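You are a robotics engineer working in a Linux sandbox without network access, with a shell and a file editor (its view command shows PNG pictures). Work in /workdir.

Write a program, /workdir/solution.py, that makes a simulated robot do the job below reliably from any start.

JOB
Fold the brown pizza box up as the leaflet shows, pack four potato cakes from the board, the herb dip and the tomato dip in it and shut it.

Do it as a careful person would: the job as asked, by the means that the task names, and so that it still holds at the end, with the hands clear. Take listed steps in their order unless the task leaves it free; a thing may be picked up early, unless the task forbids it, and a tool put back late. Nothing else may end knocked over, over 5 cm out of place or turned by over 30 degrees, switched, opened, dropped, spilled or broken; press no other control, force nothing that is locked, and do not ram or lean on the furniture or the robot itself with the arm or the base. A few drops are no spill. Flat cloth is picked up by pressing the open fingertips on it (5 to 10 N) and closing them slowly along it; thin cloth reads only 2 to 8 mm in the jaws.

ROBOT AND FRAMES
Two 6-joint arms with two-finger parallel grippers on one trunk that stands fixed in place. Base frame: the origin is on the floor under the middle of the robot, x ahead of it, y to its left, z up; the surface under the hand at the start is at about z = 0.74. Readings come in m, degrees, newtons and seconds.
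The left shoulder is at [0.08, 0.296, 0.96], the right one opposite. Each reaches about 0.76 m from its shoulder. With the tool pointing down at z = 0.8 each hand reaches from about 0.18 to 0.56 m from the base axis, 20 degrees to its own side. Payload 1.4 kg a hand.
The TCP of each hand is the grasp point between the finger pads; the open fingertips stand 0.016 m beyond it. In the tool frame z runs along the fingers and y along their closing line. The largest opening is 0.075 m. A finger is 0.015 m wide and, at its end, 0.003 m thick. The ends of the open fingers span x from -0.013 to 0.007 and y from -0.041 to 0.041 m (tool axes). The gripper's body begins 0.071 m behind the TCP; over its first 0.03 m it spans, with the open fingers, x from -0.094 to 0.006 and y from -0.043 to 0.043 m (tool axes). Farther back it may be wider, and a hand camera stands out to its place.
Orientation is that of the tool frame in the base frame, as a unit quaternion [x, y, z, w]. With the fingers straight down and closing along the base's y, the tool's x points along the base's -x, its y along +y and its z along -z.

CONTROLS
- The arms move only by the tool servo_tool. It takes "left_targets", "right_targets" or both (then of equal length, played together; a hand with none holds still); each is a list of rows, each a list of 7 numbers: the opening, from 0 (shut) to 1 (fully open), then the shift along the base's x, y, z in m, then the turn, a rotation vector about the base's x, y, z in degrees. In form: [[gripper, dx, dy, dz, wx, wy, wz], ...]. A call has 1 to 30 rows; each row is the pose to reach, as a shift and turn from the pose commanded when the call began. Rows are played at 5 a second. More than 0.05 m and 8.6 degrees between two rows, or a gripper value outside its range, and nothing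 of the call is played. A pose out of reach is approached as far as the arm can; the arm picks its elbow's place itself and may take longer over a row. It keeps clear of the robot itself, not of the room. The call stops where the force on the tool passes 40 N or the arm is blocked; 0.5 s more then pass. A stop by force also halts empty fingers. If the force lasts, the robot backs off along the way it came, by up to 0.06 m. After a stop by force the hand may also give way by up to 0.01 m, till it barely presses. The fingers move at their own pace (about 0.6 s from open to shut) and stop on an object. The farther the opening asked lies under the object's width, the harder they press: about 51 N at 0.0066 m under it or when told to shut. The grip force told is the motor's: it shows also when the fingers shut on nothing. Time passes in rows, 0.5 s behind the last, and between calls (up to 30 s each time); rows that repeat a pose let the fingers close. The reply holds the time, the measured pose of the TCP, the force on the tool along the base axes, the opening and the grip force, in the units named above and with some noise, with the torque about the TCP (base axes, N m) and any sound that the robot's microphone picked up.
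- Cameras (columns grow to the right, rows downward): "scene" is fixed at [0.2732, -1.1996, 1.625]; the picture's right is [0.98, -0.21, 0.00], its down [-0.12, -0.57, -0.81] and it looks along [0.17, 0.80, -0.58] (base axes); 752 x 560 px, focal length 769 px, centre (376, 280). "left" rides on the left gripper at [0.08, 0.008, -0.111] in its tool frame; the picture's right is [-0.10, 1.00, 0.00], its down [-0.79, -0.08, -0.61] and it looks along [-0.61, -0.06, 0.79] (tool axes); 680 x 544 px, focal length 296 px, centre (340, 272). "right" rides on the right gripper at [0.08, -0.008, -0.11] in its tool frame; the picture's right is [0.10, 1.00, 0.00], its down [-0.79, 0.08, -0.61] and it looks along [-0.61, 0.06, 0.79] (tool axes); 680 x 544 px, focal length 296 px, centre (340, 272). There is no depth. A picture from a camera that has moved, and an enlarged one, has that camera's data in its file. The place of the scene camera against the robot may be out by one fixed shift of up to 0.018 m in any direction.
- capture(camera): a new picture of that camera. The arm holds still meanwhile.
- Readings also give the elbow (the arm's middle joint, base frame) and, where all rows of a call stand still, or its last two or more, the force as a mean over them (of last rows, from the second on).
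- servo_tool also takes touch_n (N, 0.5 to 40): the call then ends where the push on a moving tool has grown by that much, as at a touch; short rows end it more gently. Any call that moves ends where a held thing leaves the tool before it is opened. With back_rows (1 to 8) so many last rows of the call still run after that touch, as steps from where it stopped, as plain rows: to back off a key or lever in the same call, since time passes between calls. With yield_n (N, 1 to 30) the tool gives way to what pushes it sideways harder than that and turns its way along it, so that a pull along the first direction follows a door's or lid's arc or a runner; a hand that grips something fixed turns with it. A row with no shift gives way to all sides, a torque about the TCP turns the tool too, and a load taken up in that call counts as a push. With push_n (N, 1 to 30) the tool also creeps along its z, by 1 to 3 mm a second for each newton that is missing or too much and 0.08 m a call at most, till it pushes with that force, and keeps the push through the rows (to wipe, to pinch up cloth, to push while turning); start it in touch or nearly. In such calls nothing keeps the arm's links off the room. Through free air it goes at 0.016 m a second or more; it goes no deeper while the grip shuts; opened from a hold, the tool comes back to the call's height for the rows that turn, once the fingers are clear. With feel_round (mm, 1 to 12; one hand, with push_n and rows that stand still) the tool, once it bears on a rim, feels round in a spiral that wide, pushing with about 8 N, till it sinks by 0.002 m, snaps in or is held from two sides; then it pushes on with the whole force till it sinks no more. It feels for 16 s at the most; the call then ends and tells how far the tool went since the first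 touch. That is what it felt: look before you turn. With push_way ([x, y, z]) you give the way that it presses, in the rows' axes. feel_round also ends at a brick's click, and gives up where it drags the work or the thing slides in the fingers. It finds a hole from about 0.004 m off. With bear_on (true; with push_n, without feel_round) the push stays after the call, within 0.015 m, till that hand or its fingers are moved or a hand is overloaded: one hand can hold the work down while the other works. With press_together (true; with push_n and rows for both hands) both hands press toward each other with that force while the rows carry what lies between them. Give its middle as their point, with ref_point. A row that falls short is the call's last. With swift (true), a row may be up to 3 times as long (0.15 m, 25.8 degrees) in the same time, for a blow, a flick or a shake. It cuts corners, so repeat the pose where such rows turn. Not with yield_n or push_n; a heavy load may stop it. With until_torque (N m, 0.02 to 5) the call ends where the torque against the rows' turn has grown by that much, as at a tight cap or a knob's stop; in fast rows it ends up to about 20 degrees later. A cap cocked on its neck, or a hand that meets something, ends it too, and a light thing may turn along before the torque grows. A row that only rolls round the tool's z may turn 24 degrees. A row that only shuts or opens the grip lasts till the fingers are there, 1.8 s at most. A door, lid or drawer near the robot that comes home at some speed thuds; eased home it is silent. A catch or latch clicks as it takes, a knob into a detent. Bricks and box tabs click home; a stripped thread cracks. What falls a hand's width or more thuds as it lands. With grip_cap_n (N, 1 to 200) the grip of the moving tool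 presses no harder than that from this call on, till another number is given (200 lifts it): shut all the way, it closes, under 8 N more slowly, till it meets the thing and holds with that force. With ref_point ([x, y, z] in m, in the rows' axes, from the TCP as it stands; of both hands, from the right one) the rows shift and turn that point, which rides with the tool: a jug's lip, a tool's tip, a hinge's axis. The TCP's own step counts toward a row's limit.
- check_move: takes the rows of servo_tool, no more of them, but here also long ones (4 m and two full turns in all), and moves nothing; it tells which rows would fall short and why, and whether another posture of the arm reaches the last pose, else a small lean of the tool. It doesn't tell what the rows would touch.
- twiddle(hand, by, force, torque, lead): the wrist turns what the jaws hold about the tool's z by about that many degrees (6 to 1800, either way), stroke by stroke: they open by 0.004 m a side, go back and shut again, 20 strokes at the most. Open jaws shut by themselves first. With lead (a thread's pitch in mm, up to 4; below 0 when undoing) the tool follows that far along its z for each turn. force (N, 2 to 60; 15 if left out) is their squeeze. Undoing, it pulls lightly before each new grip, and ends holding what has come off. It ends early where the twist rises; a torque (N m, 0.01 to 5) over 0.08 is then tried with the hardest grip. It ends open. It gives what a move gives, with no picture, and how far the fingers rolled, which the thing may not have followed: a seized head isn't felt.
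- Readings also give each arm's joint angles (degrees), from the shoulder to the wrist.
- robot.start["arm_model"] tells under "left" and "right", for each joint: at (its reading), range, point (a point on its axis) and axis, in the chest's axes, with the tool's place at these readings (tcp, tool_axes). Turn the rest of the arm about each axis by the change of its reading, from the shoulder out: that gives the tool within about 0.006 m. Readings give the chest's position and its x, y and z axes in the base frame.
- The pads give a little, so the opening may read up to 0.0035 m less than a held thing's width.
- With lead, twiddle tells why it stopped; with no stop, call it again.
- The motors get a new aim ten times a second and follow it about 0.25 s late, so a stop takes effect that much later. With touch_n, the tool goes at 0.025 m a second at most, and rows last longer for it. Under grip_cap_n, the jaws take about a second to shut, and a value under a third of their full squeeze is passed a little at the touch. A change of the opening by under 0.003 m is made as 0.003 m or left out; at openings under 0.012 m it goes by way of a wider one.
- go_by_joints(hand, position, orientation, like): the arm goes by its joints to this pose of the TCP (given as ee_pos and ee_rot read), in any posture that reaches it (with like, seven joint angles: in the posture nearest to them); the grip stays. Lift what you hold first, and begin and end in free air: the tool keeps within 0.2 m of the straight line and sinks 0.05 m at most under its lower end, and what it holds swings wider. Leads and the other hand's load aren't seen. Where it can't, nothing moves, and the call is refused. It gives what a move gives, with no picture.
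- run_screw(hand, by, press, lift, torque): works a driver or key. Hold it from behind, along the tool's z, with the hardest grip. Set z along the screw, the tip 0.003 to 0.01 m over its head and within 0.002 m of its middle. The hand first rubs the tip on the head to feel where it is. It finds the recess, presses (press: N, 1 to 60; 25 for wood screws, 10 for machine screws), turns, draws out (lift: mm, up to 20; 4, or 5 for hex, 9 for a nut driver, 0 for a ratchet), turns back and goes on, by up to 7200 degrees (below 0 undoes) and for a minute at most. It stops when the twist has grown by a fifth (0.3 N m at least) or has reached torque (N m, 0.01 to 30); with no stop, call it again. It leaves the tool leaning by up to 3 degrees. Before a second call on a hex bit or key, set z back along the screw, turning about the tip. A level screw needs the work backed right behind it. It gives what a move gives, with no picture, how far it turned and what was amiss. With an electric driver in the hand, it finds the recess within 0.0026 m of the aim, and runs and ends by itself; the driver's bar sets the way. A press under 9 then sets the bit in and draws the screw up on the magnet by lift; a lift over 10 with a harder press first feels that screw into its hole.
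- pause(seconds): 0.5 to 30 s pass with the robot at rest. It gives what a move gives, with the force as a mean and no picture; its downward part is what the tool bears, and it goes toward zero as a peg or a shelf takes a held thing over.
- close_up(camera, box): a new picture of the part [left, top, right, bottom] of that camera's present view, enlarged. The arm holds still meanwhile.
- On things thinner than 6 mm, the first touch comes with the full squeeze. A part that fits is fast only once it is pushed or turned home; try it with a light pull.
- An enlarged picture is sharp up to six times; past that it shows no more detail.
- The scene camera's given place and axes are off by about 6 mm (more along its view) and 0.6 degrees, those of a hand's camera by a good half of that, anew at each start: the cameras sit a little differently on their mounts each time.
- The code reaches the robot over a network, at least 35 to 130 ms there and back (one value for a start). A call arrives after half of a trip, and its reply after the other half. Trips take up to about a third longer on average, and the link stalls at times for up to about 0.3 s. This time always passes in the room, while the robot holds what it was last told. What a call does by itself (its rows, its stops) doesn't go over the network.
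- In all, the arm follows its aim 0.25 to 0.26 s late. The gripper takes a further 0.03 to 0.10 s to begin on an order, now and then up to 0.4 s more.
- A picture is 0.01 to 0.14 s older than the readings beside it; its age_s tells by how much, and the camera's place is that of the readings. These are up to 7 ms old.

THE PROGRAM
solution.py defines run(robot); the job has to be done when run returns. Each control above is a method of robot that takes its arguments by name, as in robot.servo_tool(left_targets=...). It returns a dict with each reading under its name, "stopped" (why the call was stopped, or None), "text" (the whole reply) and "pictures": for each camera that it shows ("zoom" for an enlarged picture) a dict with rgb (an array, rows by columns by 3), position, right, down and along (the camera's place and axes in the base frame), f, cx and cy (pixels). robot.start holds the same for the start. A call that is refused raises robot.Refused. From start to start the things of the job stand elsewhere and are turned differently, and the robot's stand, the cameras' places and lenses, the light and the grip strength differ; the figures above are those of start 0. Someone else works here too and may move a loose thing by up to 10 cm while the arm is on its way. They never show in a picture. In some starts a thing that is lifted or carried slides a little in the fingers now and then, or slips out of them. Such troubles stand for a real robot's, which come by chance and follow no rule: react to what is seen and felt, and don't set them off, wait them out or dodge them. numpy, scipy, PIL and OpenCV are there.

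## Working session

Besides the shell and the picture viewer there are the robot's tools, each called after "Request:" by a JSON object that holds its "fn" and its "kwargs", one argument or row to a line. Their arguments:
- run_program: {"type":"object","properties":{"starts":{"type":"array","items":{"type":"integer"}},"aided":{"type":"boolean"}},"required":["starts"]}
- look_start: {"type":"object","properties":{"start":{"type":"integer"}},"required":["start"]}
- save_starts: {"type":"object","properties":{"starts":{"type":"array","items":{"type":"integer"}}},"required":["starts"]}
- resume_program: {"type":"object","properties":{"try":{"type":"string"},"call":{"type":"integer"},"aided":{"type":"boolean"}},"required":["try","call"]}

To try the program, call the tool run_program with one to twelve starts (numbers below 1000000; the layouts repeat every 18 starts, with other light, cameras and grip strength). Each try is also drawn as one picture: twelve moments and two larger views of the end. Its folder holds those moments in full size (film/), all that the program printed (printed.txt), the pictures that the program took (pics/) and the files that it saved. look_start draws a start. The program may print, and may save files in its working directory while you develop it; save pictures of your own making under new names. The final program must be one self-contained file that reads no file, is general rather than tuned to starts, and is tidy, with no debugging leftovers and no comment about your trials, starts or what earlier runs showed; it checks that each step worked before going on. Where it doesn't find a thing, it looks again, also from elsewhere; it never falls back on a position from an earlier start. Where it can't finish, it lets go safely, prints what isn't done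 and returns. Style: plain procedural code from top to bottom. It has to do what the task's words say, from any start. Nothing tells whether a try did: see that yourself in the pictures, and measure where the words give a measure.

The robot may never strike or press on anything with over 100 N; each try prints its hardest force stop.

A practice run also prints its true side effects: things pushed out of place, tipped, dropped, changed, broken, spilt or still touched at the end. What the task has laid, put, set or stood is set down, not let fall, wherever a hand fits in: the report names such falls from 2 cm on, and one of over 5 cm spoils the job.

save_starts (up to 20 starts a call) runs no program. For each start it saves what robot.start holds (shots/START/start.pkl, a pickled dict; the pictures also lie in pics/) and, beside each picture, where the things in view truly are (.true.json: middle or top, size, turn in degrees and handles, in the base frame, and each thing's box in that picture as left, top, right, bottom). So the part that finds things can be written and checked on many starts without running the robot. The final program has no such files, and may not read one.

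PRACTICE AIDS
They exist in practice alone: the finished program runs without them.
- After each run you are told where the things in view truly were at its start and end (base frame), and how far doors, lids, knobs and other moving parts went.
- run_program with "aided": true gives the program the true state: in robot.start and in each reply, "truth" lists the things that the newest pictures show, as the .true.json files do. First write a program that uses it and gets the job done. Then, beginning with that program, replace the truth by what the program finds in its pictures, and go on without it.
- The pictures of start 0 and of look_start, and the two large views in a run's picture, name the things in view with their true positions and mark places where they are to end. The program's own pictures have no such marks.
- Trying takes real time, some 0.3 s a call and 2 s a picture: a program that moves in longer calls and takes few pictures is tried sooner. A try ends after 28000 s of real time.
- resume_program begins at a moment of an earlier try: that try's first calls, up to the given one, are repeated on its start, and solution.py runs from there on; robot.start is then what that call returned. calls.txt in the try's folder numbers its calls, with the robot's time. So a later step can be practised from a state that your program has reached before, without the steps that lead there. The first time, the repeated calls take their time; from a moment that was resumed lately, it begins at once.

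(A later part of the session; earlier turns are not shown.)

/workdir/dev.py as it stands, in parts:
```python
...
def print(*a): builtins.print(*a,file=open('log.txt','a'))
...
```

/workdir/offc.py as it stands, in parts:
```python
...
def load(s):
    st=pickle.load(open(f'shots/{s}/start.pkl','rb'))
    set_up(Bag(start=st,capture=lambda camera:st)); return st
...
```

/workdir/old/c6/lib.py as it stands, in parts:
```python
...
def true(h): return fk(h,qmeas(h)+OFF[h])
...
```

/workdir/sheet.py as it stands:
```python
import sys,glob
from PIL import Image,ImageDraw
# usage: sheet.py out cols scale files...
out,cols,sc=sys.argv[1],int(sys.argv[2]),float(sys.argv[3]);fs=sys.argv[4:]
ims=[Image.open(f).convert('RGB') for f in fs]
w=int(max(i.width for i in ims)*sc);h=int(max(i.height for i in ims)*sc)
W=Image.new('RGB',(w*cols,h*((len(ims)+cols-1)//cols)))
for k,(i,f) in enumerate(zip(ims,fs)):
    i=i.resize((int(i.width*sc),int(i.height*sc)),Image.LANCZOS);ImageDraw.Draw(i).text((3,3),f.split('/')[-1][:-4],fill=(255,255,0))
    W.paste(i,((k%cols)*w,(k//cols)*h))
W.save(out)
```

View /tmp/s.png

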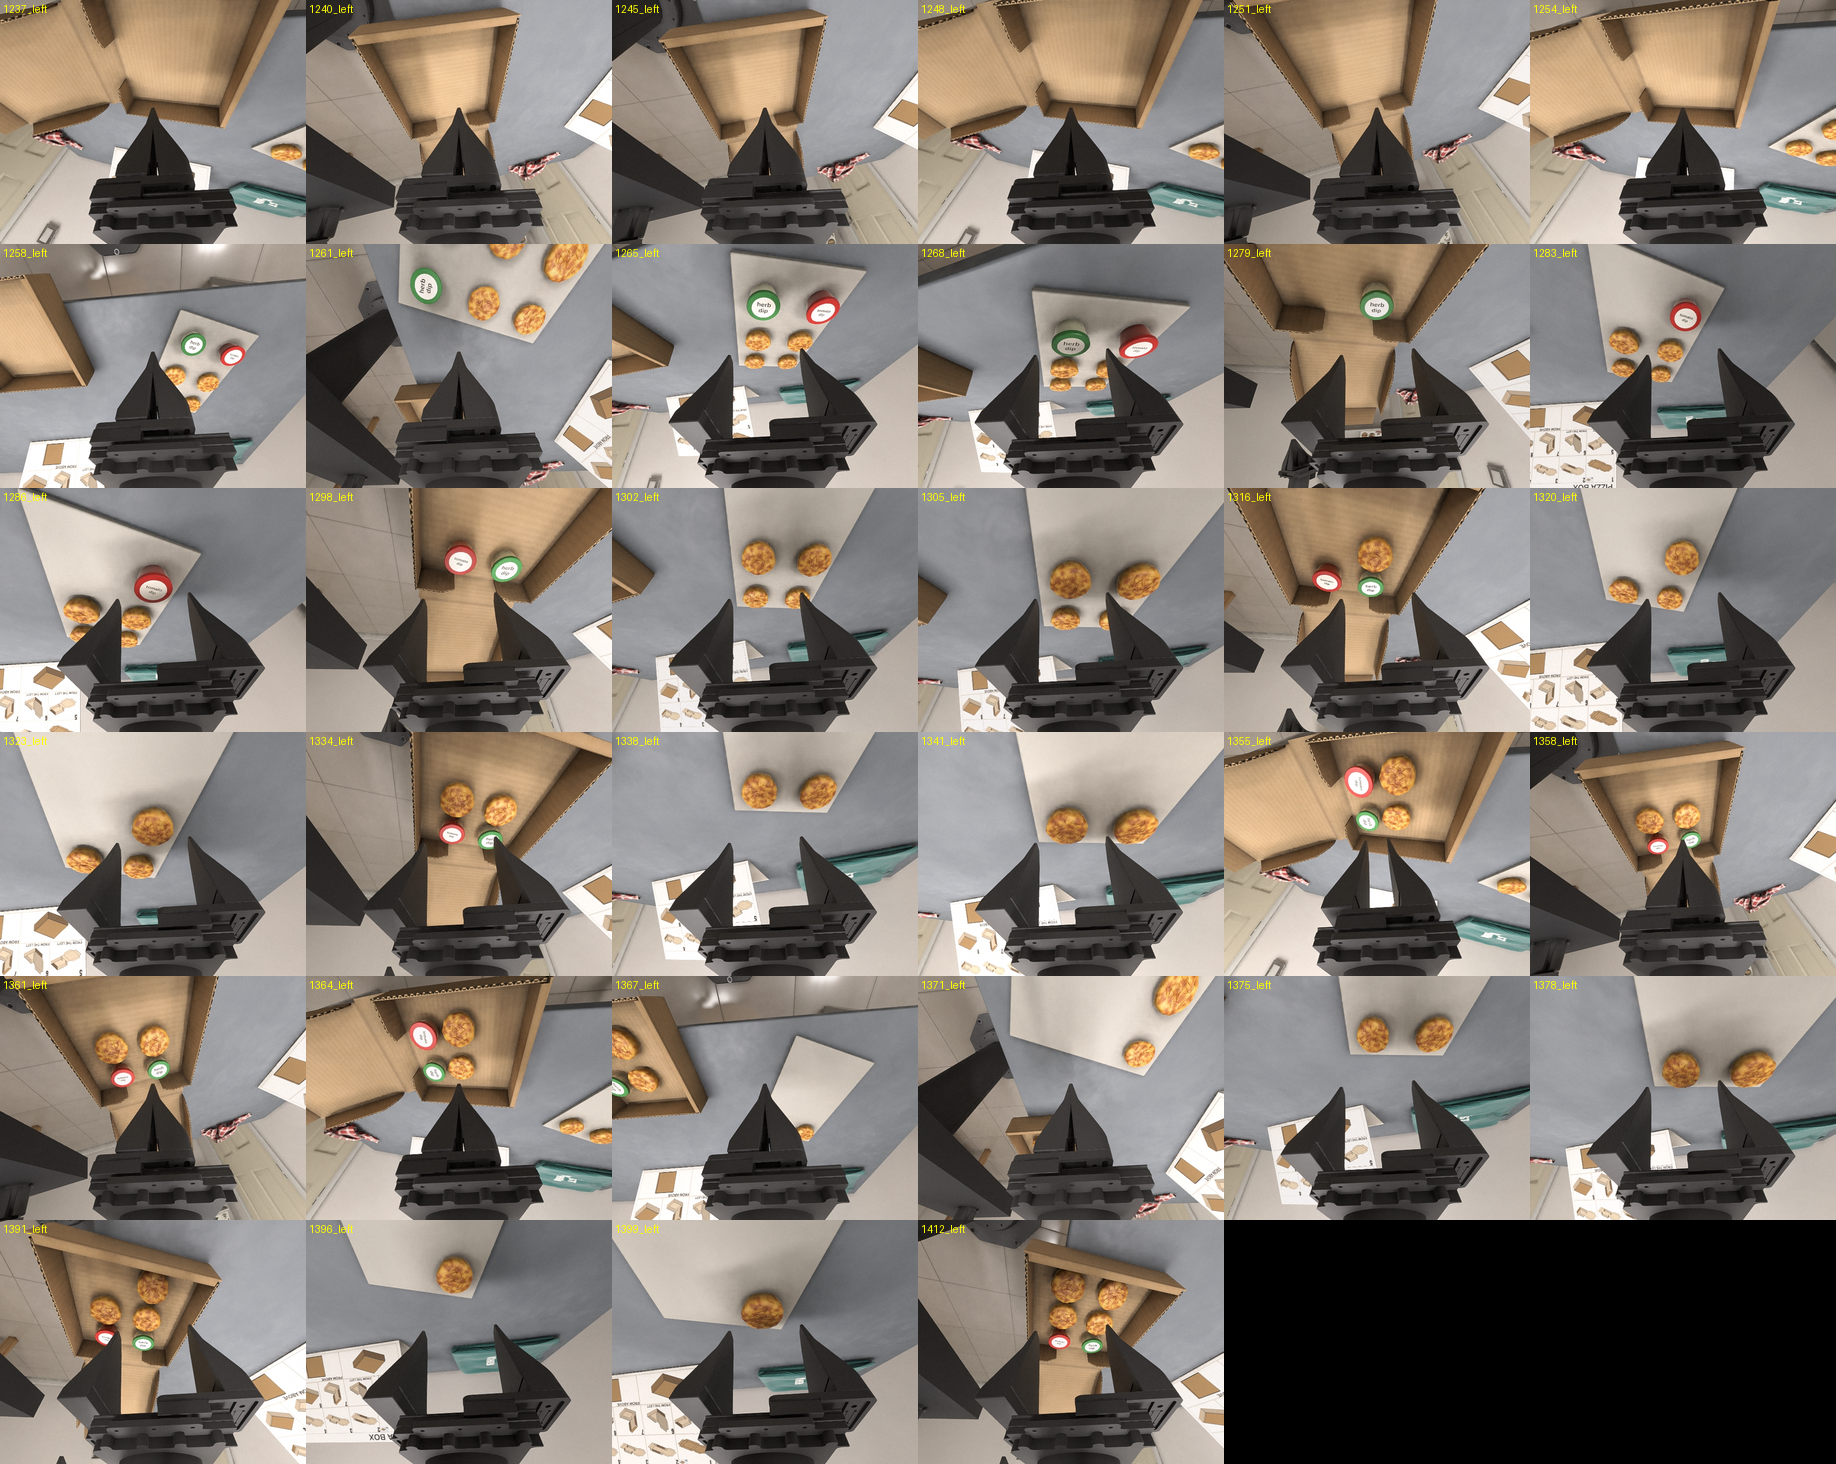

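```bash
cd /workdir && cat > solution.py <<'E'
def run(robot):
    print(robot.start['text'])
    r = robot.capture(camera='left')
    r = robot.close_up(camera='left', box=[220, 130, 500, 354])
    r = robot.pause(seconds=1)
    print(r['text'])
E
cat dev.py | head -120; grep -h "^g[cht]\| g[cht]" runs/141_start39/log.txt | head -20
```

```text
np.set_printoptions(precision=3,suppress=True,linewidth=200)
import pickle,os,builtins
def print(*a): builtins.print(*a,file=open('log.txt','a'))
def say(*a): builtins.print(*a);print(*a)
TR={};HIDE=[];LOUD=[0];GAUGE=[np.eye(3),np.zeros(3)];NV=[0]
def trace():
    r=W.reply;note(r)
    extra=[l for l in r['text'].split('\n') if not any(k in l.split(':')[0] for k in('clock','_ee_','_force','mean force','_torque','_width','_joint angles','_elbow','joints allow','chest','stops so far'))]
    if extra: print(f"{r['clock']:.0f} EXTRA",[e[:160] for e in extra])
def note(r):
    for t in r.get('truth') or []: TR[t['name'].replace('brown pizza box ','')]=t
    W.last_truth=r.get('truth') or []
def sq(a): return ','.join(map(str,a))
def short(n): return ''.join(w[0] for w in n.split())
TN=lambda n:{'flap':'lid flap'}.get(n,n.replace('near','right').replace('far','left'))
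def tbox():
    b=TR.get('brown pizza box')
    if not b: return W.box.c,W.box.B
    return GAUGE[0]@[*b['centre'][:2],.74]+GAUGE[1],GAUGE[0]@rot(UP,b['yaw'])
def gauge():
    GAUGE[:]=np.eye(3),np.zeros(3);c,B=tbox();Q=W.box.B@B.T;GAUGE[:]=Q,W.box.c-Q@c
def angles():
    b=TR.get('brown pizza box')
    if not b: return ''
    return (f"TILT{b['tilt']:.0f} " if b['tilt']>1 else '')+' '.join(f"{short(t['name'][16:])}={t['now']:.0f}" for t in sorted(W.last_truth,key=lambda t:t['name']) if abs(t.get('now',0))>2.5 and not any(k in t['name'] for k in HIDE))
def seen(f,worked):
    c,B=tbox();NV[0]=W.robot.n;save()
    print(f"{W.reply['clock']:.0f} see{NV[0]} @{sq((f.box.c[:2]*1000).round().astype(int))},{f.box.yaw:.0f} d{sq(((f.box.c-c)[:2]*1000).round().astype(int))},{heading(B.T@f.box.B[:,0]):.1f} {len(f.hits)}/{len(f.tried)}",*[f"{short(n)}={f.box.angle[n]:.0f}" for n in worked],'|',angles())
    ims=[]
    pickle.dump(([dict(camera=v.camera,rgb=cv2.imencode('.png',v.rgb)[1],free=np.packbits(v.free>.5),p=v.p,R=v.R,f=v.f,centre=v.centre) for v in f.views],f.box,W.gain,c,B,W.last_truth),open(f'vw{NV[0]}.pkl','wb'))
    for v in f.views:
        im=v.rgb.copy()
        for P in panel_corners(f.box):
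            if ((P-v.p)@v.R[:,2]).min()>.02: cv2.polylines(im,[np.round((project(v,(P[::2]+P[1::2])/2)-.5)*16).astype(np.int32)],True,(0,0,255),1,cv2.LINE_AA,4)
        ims.append(im)
    cv2.imwrite(f'see{NV[0]}.jpg',np.hstack(ims)[...,::-1])
def zoom(P,size):
    if not hasattr(W,'scene0'): W.scene0=W.robot.capture(camera='scene')['pictures']['scene']
    p=W.scene0;d=np.asarray(P)-p['position'];z=d@p['along'];u,v=p['cx']+p['f']*(d@p['right'])/z,p['cy']+p['f']*(d@p['down'])/z
    w=size/2*p['f']/z;hh=w*560/752;u=np.clip(u,w,752-w);v=np.clip(v,hh,560-hh)
    note(W.robot.close_up(camera='scene',box=[int(u-w),int(v-hh),int(u+w),int(v+hh)]))
def rp(t,h,level=1):
    if level>LOUD[0]: return
    g=width(h)/.075;p,R=true_pose(h);c,B=tbox();f=lambda v:sq((B.T@(p+R@v-c)*1000).round(0).astype(int))
    print(f"{W.reply['clock']:.0f}   {t} {h[0]}",f(tip(g,-1)),f(tip(g,1)),'z',sq((B.T@R[:,2]*100).round(0).astype(int)),f"w{width(h)*1000:.0f} g{W.reply[h+'_finger_force']:.0f}",'F',sq((B.T@force(h)).round(0).astype(int)),'b',sq((B.T@(c-W.box.c)*1000)[:2].round().astype(int)),angles())
class Spy:
    def __init__(s,r): s.r=r;s.n=0;s.start=r.start;s.Refused=r.Refused
    def __getattr__(s,k):
        def f(**a):
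            s.n+=1;r=getattr(s.r,k)(**a)
            if k=='capture': note(r)
            if k!='servo_tool' and 'heard' in r['text']: print('HEARD in',k,s.n,r['text'][r['text'].index('heard'):][:40])
            return r
        return f
def save():
    d={k:v for k,v in vars(W).items() if k not in('robot','scene0')};d['reply']={k:v for k,v in W.reply.items() if k not in('pictures','arm_model')}
    pickle.dump((d,GAUGE,TR,NV,W.robot.n),open(f'st{W.robot.n}.pkl','wb'))
def mark(name):
    save();print('MARK',name,W.robot.n,round(W.reply['clock']));builtins.print(name.split()[-1],W.robot.n,end='; ')
def restore(robot,blob):
    import base64,zlib
    d,g,tr,nv,n=pickle.loads(zlib.decompress(base64.b64decode(blob)));vars(W).update(d);GAUGE[:]=g;TR.update(tr);NV[:]=nv
    for a in W.arm.values(): a.lost=getattr(a,'lost',True)
    W.latched=d.get('latched',W.box.angle['front wall']>82);W.filled=d.get('filled',set());W.clicks=0;W.robot=robot;robot.n=n;W.reply=d.get('reply',robot.start)
def food_seen(view,item,near):
    c,B=tbox();T=[t for t in W.last_truth if 'cake' in t['name'] or 'dip' in t['name']]
    P=[GAUGE[0]@[*t['centre'][:2],.74]+GAUGE[1] for t in T]
    f=near[0] if near else item
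    e=sq(((f.at-min(P,key=lambda p:np.linalg.norm(p-f.at)))[:2]*1000).round().astype(int)) if P else ''
    if LOUD[0] or not near: print('  food',W.robot.n,item.kind,'box',sq((in_box(f.at)[:2]*1000).round().astype(int)),'err',e,'worth %.2f'%f.worth if near else 'NONE')
    im=view.rgb.copy();im[view.free<.5]//=2
    for g in food_in(view,.4): cv2.circle(im,tuple(project(view,g.at+UP*.02).round().astype(int)),4,(0,0,255),-1)
    cv2.imwrite(f'food{W.robot.n}.jpg',im[...,::-1])
    pickle.dump((dict(camera=view.camera,rgb=cv2.imencode('.png',view.rgb)[1],free=np.packbits(view.free>.5),p=view.p,R=view.R,f=view.f,centre=view.centre),W.box,W.gain),open(f'fv{W.robot.n}.pkl','wb'))
def blob_miss(robot,blob):
    import base64,zlib
    d=pickle.loads(zlib.decompress(base64.b64decode(blob)))[0];r=d['reply']
    if 'left_ee_pos' in robot.start: return sum(np.linalg.norm(np.subtract(r[h+'_ee_pos'],robot.start[h+'_ee_pos'])) for h in HANDS)
    return min(np.linalg.norm(r[h+'_ee_pos']+Rot.from_quat(r[h+'_ee_rot']).as_matrix()@d['arm'][h].camera_p-p['position'])+abs(p['f']-0)*0 for h,p in robot.start['pictures'].items() if h in HANDS)
def begin(robot):
    if 'BLOB' in globals():
        m=[blob_miss(robot,b) for b in BLOB];print('blob',np.argmin(m),np.round(np.array(m)*1000,1));restore(robot,BLOB[np.argmin(m)])
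    else: note(robot.start)
    return getattr(W,'done',0)
_set_up=set_up
def set_up(robot):
    if 'BLOB' not in globals(): _set_up(robot)
import inspect
STR={}
def stretched(plans):
    for h,v in plans.items():
        e=min(r.q[2] for r in v)
        if e<42:
            n=[f.function for f in inspect.stack(0)[2:8] if f.function not in('go','move','travel','reach_over','sweep','play')][0]+h[0]
            if e<STR.get(n,99)-3: STR[n]=e;print('  elbow',n,round(e))
def held():
    I=[x for x in W.last_truth if 'cake' in x['name'] or 'dip' in x['name']]
    if not I: return
    p,R=true_pose('left');tp=p+R@tip();fw=unit(R[:,2]*[1,1,0])
    T=min(I,key=lambda x:np.linalg.norm(GAUGE[0]@x['centre']+GAUGE[1]-tp));P=GAUGE[0]@T['centre']+GAUGE[1]
    print('held',f"{T['name'][0]} s{np.degrees(np.arccos(-R[2,2])):.0f} f{(P-tp)@fw*1000:.0f} z{(P-tp)[2]*1000:.0f} h{(T['centre'][2]-T['size'][2]/2-.743)*1000:.0f} t{T['tilt']:.0f} w{width('left')*1000:.1f}",sq((in_box(P)[:2]*1000).round().astype(int)))
def force(h):
    return np.array(W.reply[h + '_wrist_force'])


def on_plane(view, pixel, z):
    ray = view.R @ np.r_[(pixel - view.centre) / view.f, 1]
    return view.p + ray * (z - view.p[2]) / ray[2]


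gc39.9/3.6
gc41.6/2.2
gc40.3/4.8
gc39.5/0.7
gc40.9/3.8
gc39.5/1.5
gc39.5/0.2
gh44.4/11.6
gc40.3/5.3
gc39.2/1.4
gc39.2/1.2
gt44.8/6.7
```

Request:
{"fn": "resume_program", "kwargs": {
  "try": "143_start115",
  "call": 1281
}}

```text
start 115: the program ran to its end; ended at 1844 s after 3 calls; force stops 1, the hardest at 40 N; side effects: potato cake broken; potato cake is still touched; picture: runs/144_start115/film.png
truly, at the start (base frame, m): brown pizza box middle [0.503, -0.127, 0.741], turned 165.0 degrees; potato cake middle [0.532, 0.292, 0.758], turned 98.0 degrees; brown pizza box inside top [0.502, -0.129, 0.743], turned 165.0 degrees; potato cake middle [0.503, 0.211, 0.758], turned 28.0 degrees; potato cake middle [0.584, 0.178, 0.758], turned -112.0 degrees; potato cake middle [0.614, 0.259, 0.758], turned -42.0 degrees; herb dip middle [0.418, 0.243, 0.761], turned 68.0 degrees; tomato dip middle [0.45, 0.323, 0.761], turned 68.0 degrees; brown pizza box right side middle [0.384, -0.096, 0.741], turned to 0.0 degrees (shut 90.0, open 0.0); board middle [0.516, 0.251, 0.744], turned 68.0 degrees; brown pizza box right front ear middle [0.417, 0.027, 0.741], turned to -0.0 degrees (shut 90.0, open 0.0); brown pizza box right back ear middle [0.352, -0.218, 0.741], turned to 0.0 degrees (shut 90.0, open 0.0); brown pizza box front wall middle [0.535, -0.004, 0.741], turned to -0.0 degrees (shut 90.0, open 0.0); brown pizza box back wall middle [0.47, -0.25, 0.741], turned to -0.0 degrees (shut 90.0, open 0.0); brown pizza box right lid wing middle [0.329, -0.343, 0.741], turned to 0.0 degrees (shut 90.0, open 0.0); brown pizza box wall top middle [0.543, 0.024, 0.741], turned to -0.0 degrees (shut 90.0, open 0.0)
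truly, at the end (base frame, m): brown pizza box middle [0.39, -0.082, 0.741], turned -179.0 degrees; potato cake middle [0.421, -0.085, 0.753], turned -30.0 degrees; brown pizza box inside top [0.39, -0.084, 0.743], turned -179.0 degrees; potato cake middle [0.35, -0.083, 0.753], turned 29.0 degrees; potato cake middle [0.583, 0.175, 0.758], turned -111.0 degrees; potato cake middle [0.614, 0.259, 0.758], turned -42.0 degrees; herb dip middle [0.425, -0.139, 0.756], turned 7.0 degrees; tomato dip middle [0.353, -0.14, 0.756], turned -5.0 degrees; board middle [0.516, 0.251, 0.744], turned 68.0 degrees; brown pizza box lid flap middle [0.395, -0.396, 0.887], turned to 51.7 degrees (shut 90.0, open 0.0); brown pizza box wall top middle [0.389, 0.016, 0.792], turned to 91.9 degrees (shut 90.0, open 0.0); brown pizza box inner wall middle [0.389, 0.013, 0.767], turned to 87.3 degrees (shut 90.0, open 0.0); brown pizza box left side middle [0.487, -0.081, 0.767], turned to 89.4 degrees (shut 90.0, open 0.0); brown pizza box right lid wing middle [0.302, -0.305, 0.837], turned to 91.1 degrees (shut 90.0, open 0.0); brown pizza box lid middle [0.394, -0.31, 0.817], turned to -0.8 degrees (shut 90.0, open 0.0); brown pizza box left lid wing middle [0.485, -0.302, 0.836], turned to 93.6 degrees (shut 90.0, open 0.0)
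truly, parts that move: brown pizza box right side turns from 90 (shut) to 0 (open) degrees: 0 at the start, 0 to 129.1 on the way, 90.1 at the end; brown pizza box right front ear turns from 90 (shut) to 0 (open) degrees: -0 at the start, -1.1 to 163.4 on the way, 89.6 at the end; brown pizza box right back ear turns from 90 (shut) to 0 (open) degrees: 0 at the start, -0.1 to 162.5 on the way, 88 at the end; brown pizza box front wall turns from 90 (shut) to 0 (open) degrees: -0 at the start, -0.3 to 90.7 on the way, 89.5 at the end; brown pizza box back wall turns from 90 (shut) to 0 (open) degrees: -0 at the start, -0.3 to 90.5 on the way, 31.4 at the end; brown pizza box right lid wing turns from 90 (shut) to 0 (open) degrees: 0 at the start, 0 to 126.3 on the way, 91.1 at the end; brown pizza box wall top turns from 90 (shut) to 0 (open) degrees: -0 at the start, -0 to 96.6 on the way, 91.9 at the end; brown pizza box lid flap turns from 90 (shut) to 0 (open) degrees: 0 at the start, 0 to 105.9 on the way, 51.7 at the end
clock: 1842.2
left_ee_pos: [0.5919, 0.1746, 0.7771]
left_ee_rot: [0.155, 0.975, -0.025, 0.16]
left_wrist_force: [-0.8, 1.0, 0.0]
left_mean force: [-5.23, 1.6, 1.48]
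left_ft_torque: [0.04, -0.02, 0.0]
left_gripper_width: 0.0392
left_finger_force: 2.0
left_joint angles: [13.2, 67.1, 0.0, 46.6, 47.8, 88.4, -4.7]
left_elbow: [0.3159, 0.2401, 1.0632]
right_ee_pos: [0.2398, -0.5513, 0.9606]
right_ee_rot: [0.412, 0.911, -0.015, 0.011]
right_wrist_force: [0.4, 0.0, -0.1]
right_mean force: [0.26, -0.52, -0.32]
right_ft_torque: [0.0, 0.0, -0.02]
right_gripper_width: 0.0
right_finger_force: 0.0
right_joint angles: [-53.3, 15.9, 0.0, 90.5, 71.6, 90.8, -4.6]
right_elbow: [0.1151, -0.374, 1.2138]
left joints allow a turn about the tool's z of: [110.0, -120.0]
chest position: [0.0, 0.0, 0.96]
chest axes: [[1.0, 0.0, 0.0], [0.0, 1.0, 0.0], [0.0, 0.0, 1.0]]
stops so far: 1, the hardest at 40 N
stopped in row 13 (left hand): the held thing left the tool; the commanded pose is now the measured one
clock: 1843.9
left_ee_pos: [0.5919, 0.1747, 0.7772]
left_ee_rot: [0.155, 0.975, -0.025, 0.16]
left_wrist_force: [-0.9, -0.1, 0.0]
left_mean force: [-0.96, 0.4, 0.07]
left_ft_torque: [0.02, -0.04, -0.01]
left_gripper_width: 0.0392
left_finger_force: 1.8
left_joint angles: [13.2, 67.1, 0.0, 46.6, 47.8, 88.4, -4.7]
left_elbow: [0.3159, 0.2401, 1.0632]
right_ee_pos: [0.2398, -0.5513, 0.9606]
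right_ee_rot: [0.412, 0.911, -0.015, 0.011]
right_wrist_force: [0.3, -0.2, -0.2]
right_mean force: [0.12, 0.01, -0.14]
right_ft_torque: [-0.01, 0.01, 0.0]
right_gripper_width: 0.0
right_finger_force: 0.0
right_joint angles: [-53.3, 15.9, 0.0, 90.5, 71.6, 90.8, -4.6]
right_elbow: [0.1151, -0.374, 1.2138]
chest position: [0.0, 0.0, 0.96]
chest axes: [[1.0, 0.0, 0.0], [0.0, 1.0, 0.0], [0.0, 0.0, 1.0]]
stops so far: 1, the hardest at 40 N
```

```bash
cd /workdir && ls runs/144_start115/pics runs/144_start115; python sheet.py /tmp/s.png 2 1.2 runs/144_start115/pics/*left.png runs/144_start115/pics/*zoom.png; cat runs/141_start39/log.txt | tail -60 | cut -c1-220
```

```text
runs/144_start115:
calls.txt
film
film.png
pics
printed.txt
solution.py

runs/144_start115/pics:
1347_left.json
1347_left.png
1348_zoom.json
1348_zoom.png
  food 1040 cake box -38,-269 err -49,3 NONE
HITCH transfer the cake is not where it was
1552 see1050 @388,-86,180 d-1,0,0.2 337/385 l=-2 bw=33 | 
stock 3 c-102,-328:96 c-87,-267:91 c-162,-267:89 c-98,-207:57 h-166,-390:63 t-225,-328:81
gc39.9/3.6
DROP c -107 -> -36,-135,10 t180
HITCH transfer drop
1592 see1087 @390,-86,180 d1,0,0.2 247/306 l=-1 bw=32 | 
stock 3 c-100,-327:96 c-161,-267:89 c-30,-140:72 c-96,-207:58 h-165,-390:64 t-224,-327:79
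gc41.6/2.2
held p s26 f7 z1 h1 t180 w41.6 -38,63
1632 see1117 @390,-86,180 d1,0,0.1 106/116 | 
gc40.3/4.8
DROP c -158 -> -37,-158,10 t0
HITCH transfer drop
1661 see1142 @388,-85,180 d-1,1,0.0 293/350 l=-1 bw=32 | 
stock 3 c-162,-267:89 c-35,-162:82 c-37,60:70 c-98,-207:57 h-166,-390:65 t-225,-328:80
1687 EXTRA ['stopped in row 14 (left hand): the held thing left the tool; the commanded pose is now the measured one']
gc39.5/0.7
HITCH transfer the cake is not in the fingers
1700 see1178 @389,-85,180 d0,1,0.2 294/363 l=-1 bw=32 | 
stock 3 c-164,-268:89 c-35,-162:70 c-36,63:65 c-102,-211:61 h-167,-391:62 t-226,-329:73
gc40.9/3.8
held p s15 f-1 z4 h3 t0 w40.9 40,54
1740 see1208 @390,-86,180 d2,0,0.1 52/52 | 
1753 EXTRA ['stopped in row 8 (left hand): the held thing left the tool; the commanded pose is now the measured one']
gc39.5/1.5
HITCH transfer the cake is not in the fingers
1766 see1232 @389,-86,180 d0,0,0.2 276/331 l=-1 bw=32 | 
stock 3 c-163,-268:89 c39,54:85 c-35,-162:70 c-36,61:61 h-167,-391:64 t-225,-329:75
1795 EXTRA ['stopped in row 9 (left hand): the held thing left the tool; the commanded pose is now the measured one']
gc39.5/0.2
HITCH transfer the cake is not in the fingers
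1808 see1268 @389,-87,180 d0,-1,0.1 280/343 l=-2 bw=33 | 
stock 3 c-164,-270:89 c39,53:85 c-34,-163:69 c-36,61:67 h-166,-393:63 t-226,-331:69
gh44.4/11.6
DROP h -131 -> -76,-133,13 t0
HITCH transfer drop
1855 see1305 @389,-86,180 d0,0,0.2 300/347 l=-2 bw=33 | 
stock 3 c-164,-269:89 c39,54:85 c-35,-162:70 c-36,61:66 h-70,-138:74 t-227,-329:72
gc40.3/5.3
held p s16 f1 z7 h6 t1 w40.3 -33,2
1896 see1335 @390,-85,180 d1,1,0.2 95/99 | 
1908 EXTRA ['stopped in row 9 (left hand): the held thing left the tool; the commanded pose is now the measured one']
gc39.2/1.4
HITCH transfer the cake is not in the fingers
1921 see1359 @389,-86,180 d0,0,0.2 264/326 l=-0 bw=32 | 
stock 3 c39,54:85 c-31,3:81 c-35,-163:70 c-36,63:66 h-70,-137:74 t-226,-329:70
1949 EXTRA ['stopped in row 9 (left hand): the held thing left the tool; the commanded pose is now the measured one']
gc39.2/1.2
HITCH transfer the cake is not in the fingers
1962 see1395 @389,-86,180 d0,0,0.2 258/323 l=-1 bw=32 | 
stock 3 c40,53:84 c-31,3:81 c-36,-163:71 c-36,63:65 h-69,-137:74 t-226,-330:76
gt44.8/6.7
DROP t -160 -> -76,-133,13 t0
HITCH transfer drop
2008 see1432 @388,-86,180 d-1,0,0.1 313/352 l=-1 bw=32 | 
stock 8 c38,54:85 c-32,2:81 c-36,-160:74 c-37,61:67 h-70,-134:73
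FAILED some of the food is not found
Not done: packing (some of the food is not found).
```

View /tmp/s.png

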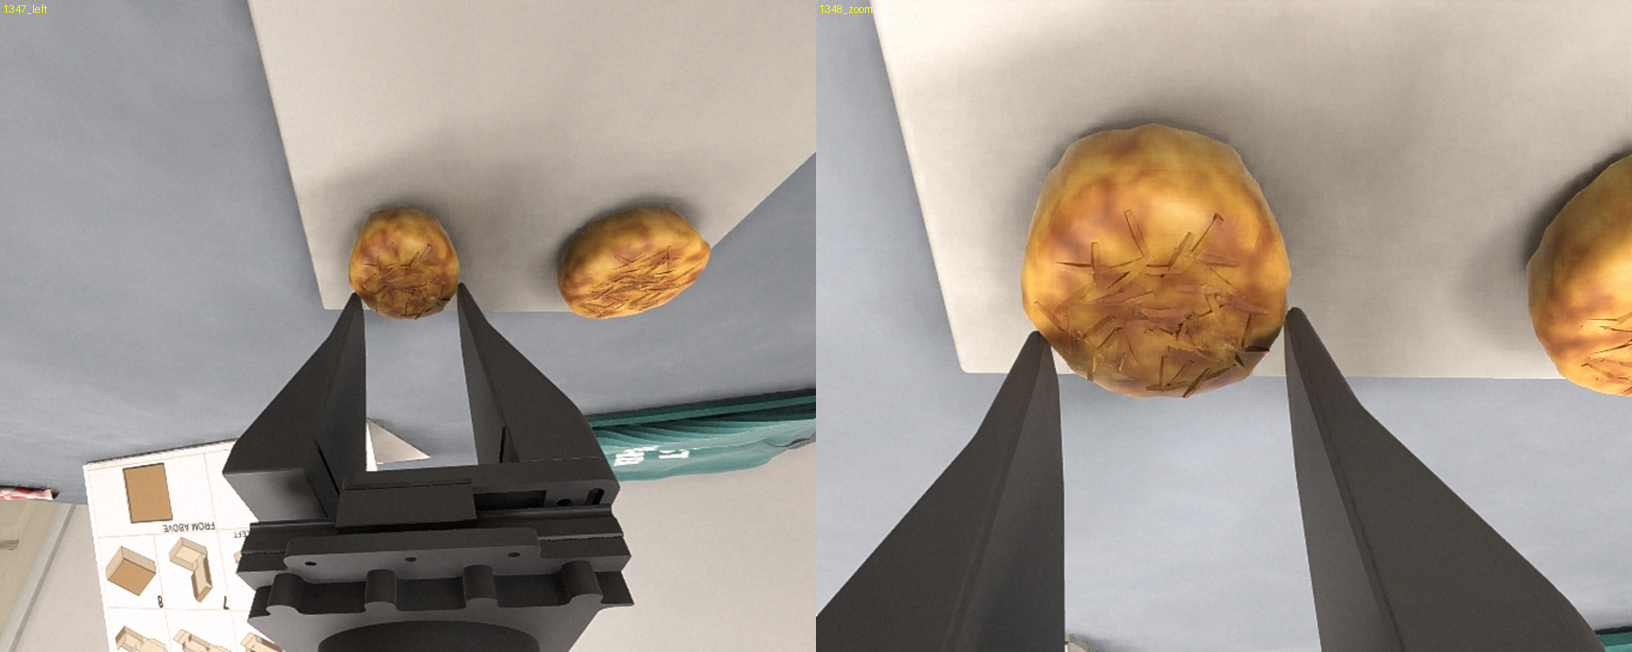

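```bash
cd /workdir && for d in $(ls -d runs/1[2-4]*_start* | sort -V); do if [ -f $d/log.txt ]; then g=$(grep -o "^gc[0-9./]*" $d/log.txt | tr -d 'gc' | tr '\n' ' '); [ -n "$g" ] && echo "${d#runs/} $g"; fi; done | tail -110; grep -l "grip_cap_n" e*.py
```

```text
121_start34 41.8/3.6 41.2/3.9 41.8/3.1 41.2/4.8 
122_start21 44.6/2.4 43.4/3.0 42.1/3.8 43.5/2.9 
122_start22 39.6/5.6 41.3/3.3 42.0/2.9 40.6/4.7 40.8/4.3 
122_start23 40.9/3.0 43.2/2.2 42.1/2.9 42.1/3.3 
122_start25 39.8/4.9 39.9/4.6 
122_start28 40.0/4.6 42.1/3.6 43.6/2.0 43.6/2.7 
122_start30 43.8/2.9 43.5/3.3 44.2/2.3 42.5/4.0 
123_start33 40.9/2.7 41.2/2.4 41.8/2.4 39.5/4.6 
124_start33 41.8/2.4 41.8/2.5 41.2/3.2 41.8/2.4 
125_start33 39.9/3.7 42.0/2.6 41.2/3.0 42.0/2.4 
126_start18 43.3/2.7 42.1/3.6 40.6/4.9 43.3/3.3 42.5/3.9 
126_start19 43.7/3.0 43.3/2.9 42.1/3.3 42.3/3.8 
126_start24 43.2/2.0 42.1/2.9 42.1/3.1 42.1/2.6 
126_start26 42.1/3.1 42.1/2.9 41.0/3.5 41.8/2.8 
126_start27 44.7/2.2 43.4/3.1 42.1/3.5 43.7/2.8 
126_start29 41.8/2.6 43.5/2.7 41.8/2.9 41.8/3.1 
126_start31 42.4/3.6 41.8/3.0 42.1/4.0 41.3/4.6 
126_start35 40.3/4.7 42.1/3.3 38.7/5.2 43.4/2.1 
127_start29 42.3/3.2 41.2/4.3 41.8/3.2 40.9/3.7 
130_start38 42.0/3.5 40.3/4.4 43.4/2.7 42.5/3.5 
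130_start40 42.0/4.1 41.4/4.0 42.2/3.4 42.4/3.9 
130_start43 43.5/2.4 42.3/3.2 42.3/3.3 42.3/3.1 
130_start45 42.5/3.5 42.2/4.0 42.2/4.0 41.0/5.1 
130_start46 43.4/3.1 42.3/4.0 43.4/3.4 43.7/3.3 
130_start47 41.4/4.0 41.4/4.6 42.0/3.1 41.8/3.5 
130_start48 43.9/3.5 43.5/3.4 43.5/2.7 41.0/5.4 
130_start50 42.0/2.9 40.3/4.1 41.8/2.4 41.8/2.3 
130_start52 42.0/3.4 43.4/2.5 43.1/2.7 42.2/3.4 
130_start53 43.5/2.6 42.1/2.4 38.6/6.5 43.2/2.9 
134_start46 44.2/2.4 
135_start54 39.9/4.9 40.1/3.9 42.1/3.1 41.3/3.7 
135_start55 42.0/3.2 42.3/2.7 42.3/3.1 42.0/2.4 
135_start57 40.5/5.0 41.7/3.3 39.3/6.4 42.3/4.0 
135_start58 42.0/3.4 42.4/4.0 42.2/3.4 42.6/2.9 
135_start59 43.2/2.2 43.0/2.2 41.8/3.2 40.4/5.4 
135_start62 42.4/3.4 42.2/3.8 40.7/4.7 39.5/5.9 
135_start63 41.2/4.0 42.4/3.1 42.0/2.9 43.6/2.3 
135_start66 43.5/3.2 43.2/2.5 42.3/2.9 40.5/4.8 
135_start74 43.2/2.7 42.1/3.2 43.7/3.2 43.6/3.5 
139_start74 42.1/3.6 42.1/3.5 43.6/3.6 43.6/2.8 
139_start78 43.5/2.6 43.5/2.8 42.5/3.4 41.5/3.1 
139_start81 40.8/5.5 43.5/2.9 43.2/2.2 42.2/4.7 
139_start82 41.2/4.9 42.6/3.5 43.5/2.5 42.4/4.7 
139_start83 41.3/5.7 41.3/4.7 41.6/3.5 40.9/4.7 
139_start86 43.7/3.4 43.7/2.6 41.1/4.4 41.1/4.4 
139_start88 42.0/3.7 43.7/2.8 
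139_start92 42.0/3.3 42.0/3.0 43.5/2.8 43.5/3.2 
139_start94 43.3/2.4 42.2/3.3 41.4/4.1 43.3/3.0 
139_start98 43.4/3.4 42.3/4.0 44.4/1.8 41.6/4.0 
140_start88 43.0/3.3 42.1/3.4 42.1/4.1 
141_start37 43.6/2.9 43.6/2.7 42.5/3.6 43.6/3.7 43.6/3.0 40.7/0.3 38.2/0.0 38.5/0.2 38.5/0.0 37.8/0.1 38.2/0.3 38.5/0.1 38.2/0.0 38.5/0.0 38.5/0.1 38.2/0.0 40.3/0.0 40.3/0.2 40.3/0.0 
141_start39 39.9/3.6 41.6/2.2 40.3/4.8 39.5/0.7 40.9/3.8 39.5/1.5 39.5/0.2 40.3/5.3 39.2/1.4 39.2/1.2 
141_start42 42.4/3.4 44.6/2.8 43.3/3.3 38.4/3.3 43.5/3.3 42.2/3.8 42.9/3.8 
141_start44 43.2/2.8 43.2/3.0 42.4/2.4 42.4/6.7 42.4/3.1 44.0/2.1 41.2/3.0 42.4/2.3 
141_start49 42.2/4.2 42.2/4.2 41.8/3.6 43.1/3.1 42.2/3.8 43.1/3.5 41.5/4.5 44.0/3.4 
e20.py
```

```bash
cd /workdir && cat e20.py | head -60; python - <<'E'
import json,glob,collections
S=collections.Counter()
for f in sorted(glob.glob('/workdir/shots/*/pics/*scene.true.json')+glob.glob('/workdir/shots/*/*scene.true.json')):
    d=json.load(open(f))
    L=d if isinstance(d,list) else d.get('things',d)
    print(f.split('/')[3],[tuple(t['size']) for t in L if 'cake' in t['name']][:4],[tuple(t['size']) for t in L if 'dip' in t['name']][:1])
E
```

```text
MODE=1
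def cake(t):
    note(W.reply);p,R=true_pose('left');tp=p+R@tip();fw=unit(R[:,2]*[1,1,0])
    I=[x for x in W.last_truth if 'cake' in x['name']]
    if not I: print(t,'none');return
    T=min(I,key=lambda x:np.linalg.norm(GAUGE[0]@x['centre']+GAUGE[1]-tp));P=GAUGE[0]@T['centre']+GAUGE[1]
    print(t,f"{W.reply['clock']:.1f} tip",(tp*1000).round(),f"s{np.degrees(np.arccos(-R[2,2])):.0f} f{(P-tp)@fw*1000:.1f} l{(P-tp)@R[:,1]*1000:.1f} z{(P-tp)[2]*1000:.1f} t{T['tilt']:.0f} w{width('left')*1000:.1f} g{W.reply['left_finger_force']}",T['size'])
def run(robot):
    global move
    restore(robot,BLOB[0]);W.reply=robot.start
    adopt('left');a=W.arm['left'];a.g=GRIP['cake']/.075
    a.sent=command('left',Bag(p=a.p,R=a.R,q=a.q,g=a.g,push=np.zeros(3),point=a.p))
    cake('start')
    try_to(move,'left',way(g=.8,n=4));rise('left',.12);a.lost=True
    take_stock();W.filled|=set(SLOTS[:4])
    mv=move
    for kind,cap in (('herb dip',11),('tomato dip',16)):
        item=next(f for f in W.food if f.kind==kind);GRIP[kind]=.038
        move=lambda h,*w,**k: mv(h,*w,**{**k,**({'grip_cap_n':cap} if 'grip_cap_n' in k else {})})
        transfer(item,slot_of(item))
0 [(0.05, 0.05, 0.021), (0.05, 0.05, 0.021), (0.05, 0.05, 0.021), (0.05, 0.05, 0.021)] [(0.046, 0.046, 0.026)]
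1 [(0.05, 0.05, 0.021), (0.05, 0.05, 0.021), (0.05, 0.05, 0.021), (0.05, 0.05, 0.021)] [(0.046, 0.046, 0.026)]
10 [(0.05, 0.05, 0.021), (0.05, 0.05, 0.021), (0.05, 0.05, 0.021), (0.05, 0.05, 0.021)] [(0.046, 0.046, 0.026)]
11 [(0.05, 0.05, 0.021), (0.05, 0.05, 0.021), (0.05, 0.05, 0.021), (0.05, 0.05, 0.021)] [(0.046, 0.046, 0.026)]
12 [(0.05, 0.05, 0.021), (0.05, 0.05, 0.021), (0.05, 0.05, 0.021), (0.05, 0.05, 0.021)] [(0.046, 0.046, 0.026)]
13 [(0.05, 0.05, 0.021), (0.05, 0.05, 0.021), (0.05, 0.05, 0.021), (0.05, 0.05, 0.021)] [(0.046, 0.046, 0.026)]
14 [(0.05, 0.05, 0.021), (0.05, 0.05, 0.021), (0.05, 0.05, 0.021), (0.05, 0.05, 0.021)] [(0.046, 0.046, 0.026)]
15 [(0.05, 0.05, 0.021), (0.05, 0.05, 0.021), (0.05, 0.05, 0.021), (0.05, 0.05, 0.021)] [(0.046, 0.046, 0.026)]
16 [(0.05, 0.05, 0.021), (0.05, 0.05, 0.021), (0.05, 0.05, 0.021), (0.05, 0.05, 0.021)] [(0.046, 0.046, 0.026)]
17 [(0.05, 0.05, 0.021), (0.05, 0.05, 0.021), (0.05, 0.05, 0.021), (0.05, 0.05, 0.021)] [(0.046, 0.046, 0.026)]
2 [(0.05, 0.05, 0.021), (0.05, 0.05, 0.021), (0.05, 0.05, 0.021), (0.05, 0.05, 0.021)] [(0.046, 0.046, 0.026)]
3 [(0.05, 0.05, 0.021), (0.05, 0.05, 0.021), (0.05, 0.05, 0.021), (0.05, 0.05, 0.021)] [(0.046, 0.046, 0.026)]
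4 [(0.05, 0.05, 0.021), (0.05, 0.05, 0.021), (0.05, 0.05, 0.021), (0.05, 0.05, 0.021)] [(0.046, 0.046, 0.026)]
5 [(0.05, 0.05, 0.021), (0.05, 0.05, 0.021), (0.05, 0.05, 0.021), (0.05, 0.05, 0.021)] [(0.046, 0.046, 0.026)]
6 [(0.05, 0.05, 0.021), (0.05, 0.05, 0.021), (0.05, 0.05, 0.021), (0.05, 0.05, 0.021)] [(0.046, 0.046, 0.026)]
7 [(0.05, 0.05, 0.021), (0.05, 0.05, 0.021), (0.05, 0.05, 0.021), (0.05, 0.05, 0.021)] [(0.046, 0.046, 0.026)]
8 [(0.05, 0.05, 0.021), (0.05, 0.05, 0.021), (0.05, 0.05, 0.021), (0.05, 0.05, 0.021)] [(0.046, 0.046, 0.026)]
9 [(0.05, 0.05, 0.021), (0.05, 0.05, 0.021), (0.05, 0.05, 0.021), (0.05, 0.05, 0.021)] [(0.046, 0.046, 0.026)]
```

```bash
cd /workdir && cat > solution.py <<'E'
def run(robot):
    def go(w, n, dz=0, **k):
        r = robot.servo_tool(left_targets=[[w / 75, 0, 0, dz * min(1, (i + 1) / 2), 0, 0, 0] for i in range(n)], **k)
        return r
    def s(r):
        return f"{r['left_gripper_width']*1000:.1f}/{r['left_finger_force']}" + ('!' if r['stopped'] else '')
    print(robot.start['left_ee_pos'])
    r = go(75, 4, -.018)
    print(r['left_ee_pos'])
    r = robot.capture(camera='left')
    print([t for t in r['truth'] if 'cake' in t['name']])
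    for w in (48, 46, 45, 44, 43, 42, 41):
        out = []
        for rep in range(5):
            out.append(s(go(w, 9, grip_cap_n=3.5)))
            out.append('(' + s(go(75 if rep % 2 else 60, 5)) + ')' if rep == 0 else s(go(75 if rep % 2 else 60, 5))[:0])
        print(w, *out)
    r = robot.capture(camera='left')
    print([t for t in r['truth'] if 'cake' in t['name']])
E
```

```text
(no output)
```

Request:
{"fn": "resume_program", "kwargs": {
  "try": "143_start115",
  "call": 1279,
  "aided": true
}}

```text
start 115: the program ran to its end; ended at 2001 s after 73 calls; force stops 1, the hardest at 40 N; side effects: potato cake broken; picture: runs/145_start115/film.png
truly, at the start (base frame, m): brown pizza box middle [0.503, -0.127, 0.741], turned 165.0 degrees; potato cake middle [0.532, 0.292, 0.758], turned 98.0 degrees; brown pizza box inside top [0.502, -0.129, 0.743], turned 165.0 degrees; potato cake middle [0.503, 0.211, 0.758], turned 28.0 degrees; potato cake middle [0.584, 0.178, 0.758], turned -112.0 degrees; potato cake middle [0.614, 0.259, 0.758], turned -42.0 degrees; herb dip middle [0.418, 0.243, 0.761], turned 68.0 degrees; tomato dip middle [0.45, 0.323, 0.761], turned 68.0 degrees; brown pizza box right side middle [0.384, -0.096, 0.741], turned to 0.0 degrees (shut 90.0, open 0.0); board middle [0.516, 0.251, 0.744], turned 68.0 degrees; brown pizza box right front ear middle [0.417, 0.027, 0.741], turned to -0.0 degrees (shut 90.0, open 0.0); brown pizza box right back ear middle [0.352, -0.218, 0.741], turned to 0.0 degrees (shut 90.0, open 0.0); brown pizza box front wall middle [0.535, -0.004, 0.741], turned to -0.0 degrees (shut 90.0, open 0.0); brown pizza box back wall middle [0.47, -0.25, 0.741], turned to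 -0.0 degrees (shut 90.0, open 0.0); brown pizza box right lid wing middle [0.329, -0.343, 0.741], turned to 0.0 degrees (shut 90.0, open 0.0); brown pizza box wall top middle [0.543, 0.024, 0.741], turned to -0.0 degrees (shut 90.0, open 0.0)
truly, at the end (base frame, m): brown pizza box middle [0.39, -0.082, 0.741], turned -179.0 degrees; potato cake middle [0.421, -0.085, 0.753], turned -30.0 degrees; brown pizza box inside top [0.39, -0.084, 0.743], turned -179.0 degrees; potato cake middle [0.35, -0.083, 0.753], turned 29.0 degrees; potato cake middle [0.585, 0.178, 0.758], turned -117.0 degrees; potato cake middle [0.614, 0.258, 0.758], turned -42.0 degrees; herb dip middle [0.425, -0.139, 0.756], turned 7.0 degrees; tomato dip middle [0.353, -0.14, 0.756], turned -5.0 degrees; board middle [0.516, 0.251, 0.744], turned 68.0 degrees; brown pizza box lid flap middle [0.395, -0.396, 0.887], turned to 51.7 degrees (shut 90.0, open 0.0); brown pizza box wall top middle [0.389, 0.016, 0.792], turned to 91.9 degrees (shut 90.0, open 0.0); brown pizza box inner wall middle [0.389, 0.013, 0.767], turned to 87.3 degrees (shut 90.0, open 0.0); brown pizza box left side middle [0.487, -0.081, 0.767], turned to 89.4 degrees (shut 90.0, open 0.0); brown pizza box right lid wing middle [0.302, -0.305, 0.837], turned to 91.1 degrees (shut 90.0, open 0.0); brown pizza box lid middle [0.394, -0.31, 0.817], turned to -0.8 degrees (shut 90.0, open 0.0); brown pizza box left lid wing middle [0.485, -0.302, 0.836], turned to 93.6 degrees (shut 90.0, open 0.0)
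truly, parts that move: brown pizza box right side turns from 90 (shut) to 0 (open) degrees: 0 at the start, 0 to 129.1 on the way, 90.1 at the end; brown pizza box right front ear turns from 90 (shut) to 0 (open) degrees: -0 at the start, -1.1 to 163.4 on the way, 89.6 at the end; brown pizza box right back ear turns from 90 (shut) to 0 (open) degrees: 0 at the start, -0.1 to 162.5 on the way, 88 at the end; brown pizza box front wall turns from 90 (shut) to 0 (open) degrees: -0 at the start, -0.3 to 90.7 on the way, 89.5 at the end; brown pizza box back wall turns from 90 (shut) to 0 (open) degrees: -0 at the start, -0.3 to 90.5 on the way, 31.4 at the end; brown pizza box right lid wing turns from 90 (shut) to 0 (open) degrees: 0 at the start, 0 to 126.3 on the way, 91.1 at the end; brown pizza box wall top turns from 90 (shut) to 0 (open) degrees: -0 at the start, -0 to 96.6 on the way, 91.9 at the end; brown pizza box lid flap turns from 90 (shut) to 0 (open) degrees: 0 at the start, 0 to 105.9 on the way, 51.7 at the end
[0.5741, 0.1837, 0.7804]
[0.5794, 0.182, 0.7662]
[{'name': 'potato cake', 'centre': [0.421, -0.085, 0.753], 'size': [0.05, 0.05, 0.021], 'yaw': -30.0, 'tilt': 0, 'foot_top_z': [0.743, 0.764]}, {'name': 'potato cake', 'centre': [0.35, -0.083, 0.753], 'size': [0.05, 0.05, 0.021], 'yaw': 29.0, 'tilt': 0, 'foot_top_z': [0.743, 0.764]}, {'name': 'potato cake', 'centre': [0.584, 0.178, 0.758], 'size': [0.05, 0.05, 0.021], 'yaw': -112.0, 'tilt': 0, 'foot_top_z': [0.748, 0.769]}, {'name': 'potato cake', 'centre': [0.614, 0.259, 0.758], 'size': [0.05, 0.05, 0.021], 'yaw': -42.0, 'tilt': 0, 'foot_top_z': [0.748, 0.769]}]
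48 46.6/1.6 (59.9/0.1) 48.1/1.3  48.1/1.2  48.1/1.2  48.1/0.9! 
46 45.9/1.3! (59.6/0.1) 43.7/2.9!  45.5/0.8!  43.3/2.9!  45.5/1.0! 
45 44.8/1.1! (59.9/0.0) 44.0/1.3  45.1/1.0  44.4/0.9  45.1/0.9 
44 37.7/6.6! (60.3/0.1) 42.9/1.2  44.0/0.8!  42.5/1.6  44.0/1.3! 
43 42.9/1.8! (59.9/0.0) 42.9/2.7!  42.9/3.0!  42.5/1.3!  42.9/2.9! 
42 42.5/2.2 (60.7/0.1) 41.4/2.3!  42.5/1.6  42.5/0.4!  42.2/2.6! 
41 33.7/10.5! (59.9/0.1) 33.7/12.0!  40.0/2.8!  41.4/2.1  39.6/3.8! 
[{'name': 'potato cake', 'centre': [0.421, -0.085, 0.753], 'size': [0.05, 0.05, 0.021], 'yaw': -30.0, 'tilt': 0, 'foot_top_z': [0.743, 0.764]}, {'name': 'potato cake', 'centre': [0.35, -0.083, 0.753], 'size': [0.05, 0.05, 0.021], 'yaw': 29.0, 'tilt': 0, 'foot_top_z': [0.743, 0.764]}, {'name': 'potato cake', 'centre': [0.585, 0.178, 0.758], 'size': [0.05, 0.05, 0.021], 'yaw': -117.0, 'tilt': 0, 'foot_top_z': [0.748, 0.769]}, {'name': 'potato cake', 'centre': [0.614, 0.258, 0.758], 'size': [0.05, 0.05, 0.021], 'yaw': -42.0, 'tilt': 0, 'foot_top_z': [0.748, 0.769]}]
```

```bash
cd /workdir && cat > solution.py <<'E'
def run(robot):
    def go(w, n, dz=0, **k):
        return robot.servo_tool(left_targets=[[w / 75, 0, 0, dz * min(1, (i + 1) / 2), 0, 0, 0] for i in range(n)], **k)
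    def s(r):
        return f"{r['left_gripper_width']*1000:.1f}/{r['left_finger_force']}" + ('!' if r['stopped'] else '')
    r = go(75, 4, -.018)
    for w, cap in ((0, 2), (0, 2.5), (0, 3), (30, 2), (30, 3), (0, 3.5)):
        out = []
        for rep in range(12):
            out.append(s(go(w, 11, grip_cap_n=cap)))
            go(75, 6)
        print(w, cap, *out)
    r = robot.capture(camera='left')
E
```

```text
(no output)
```

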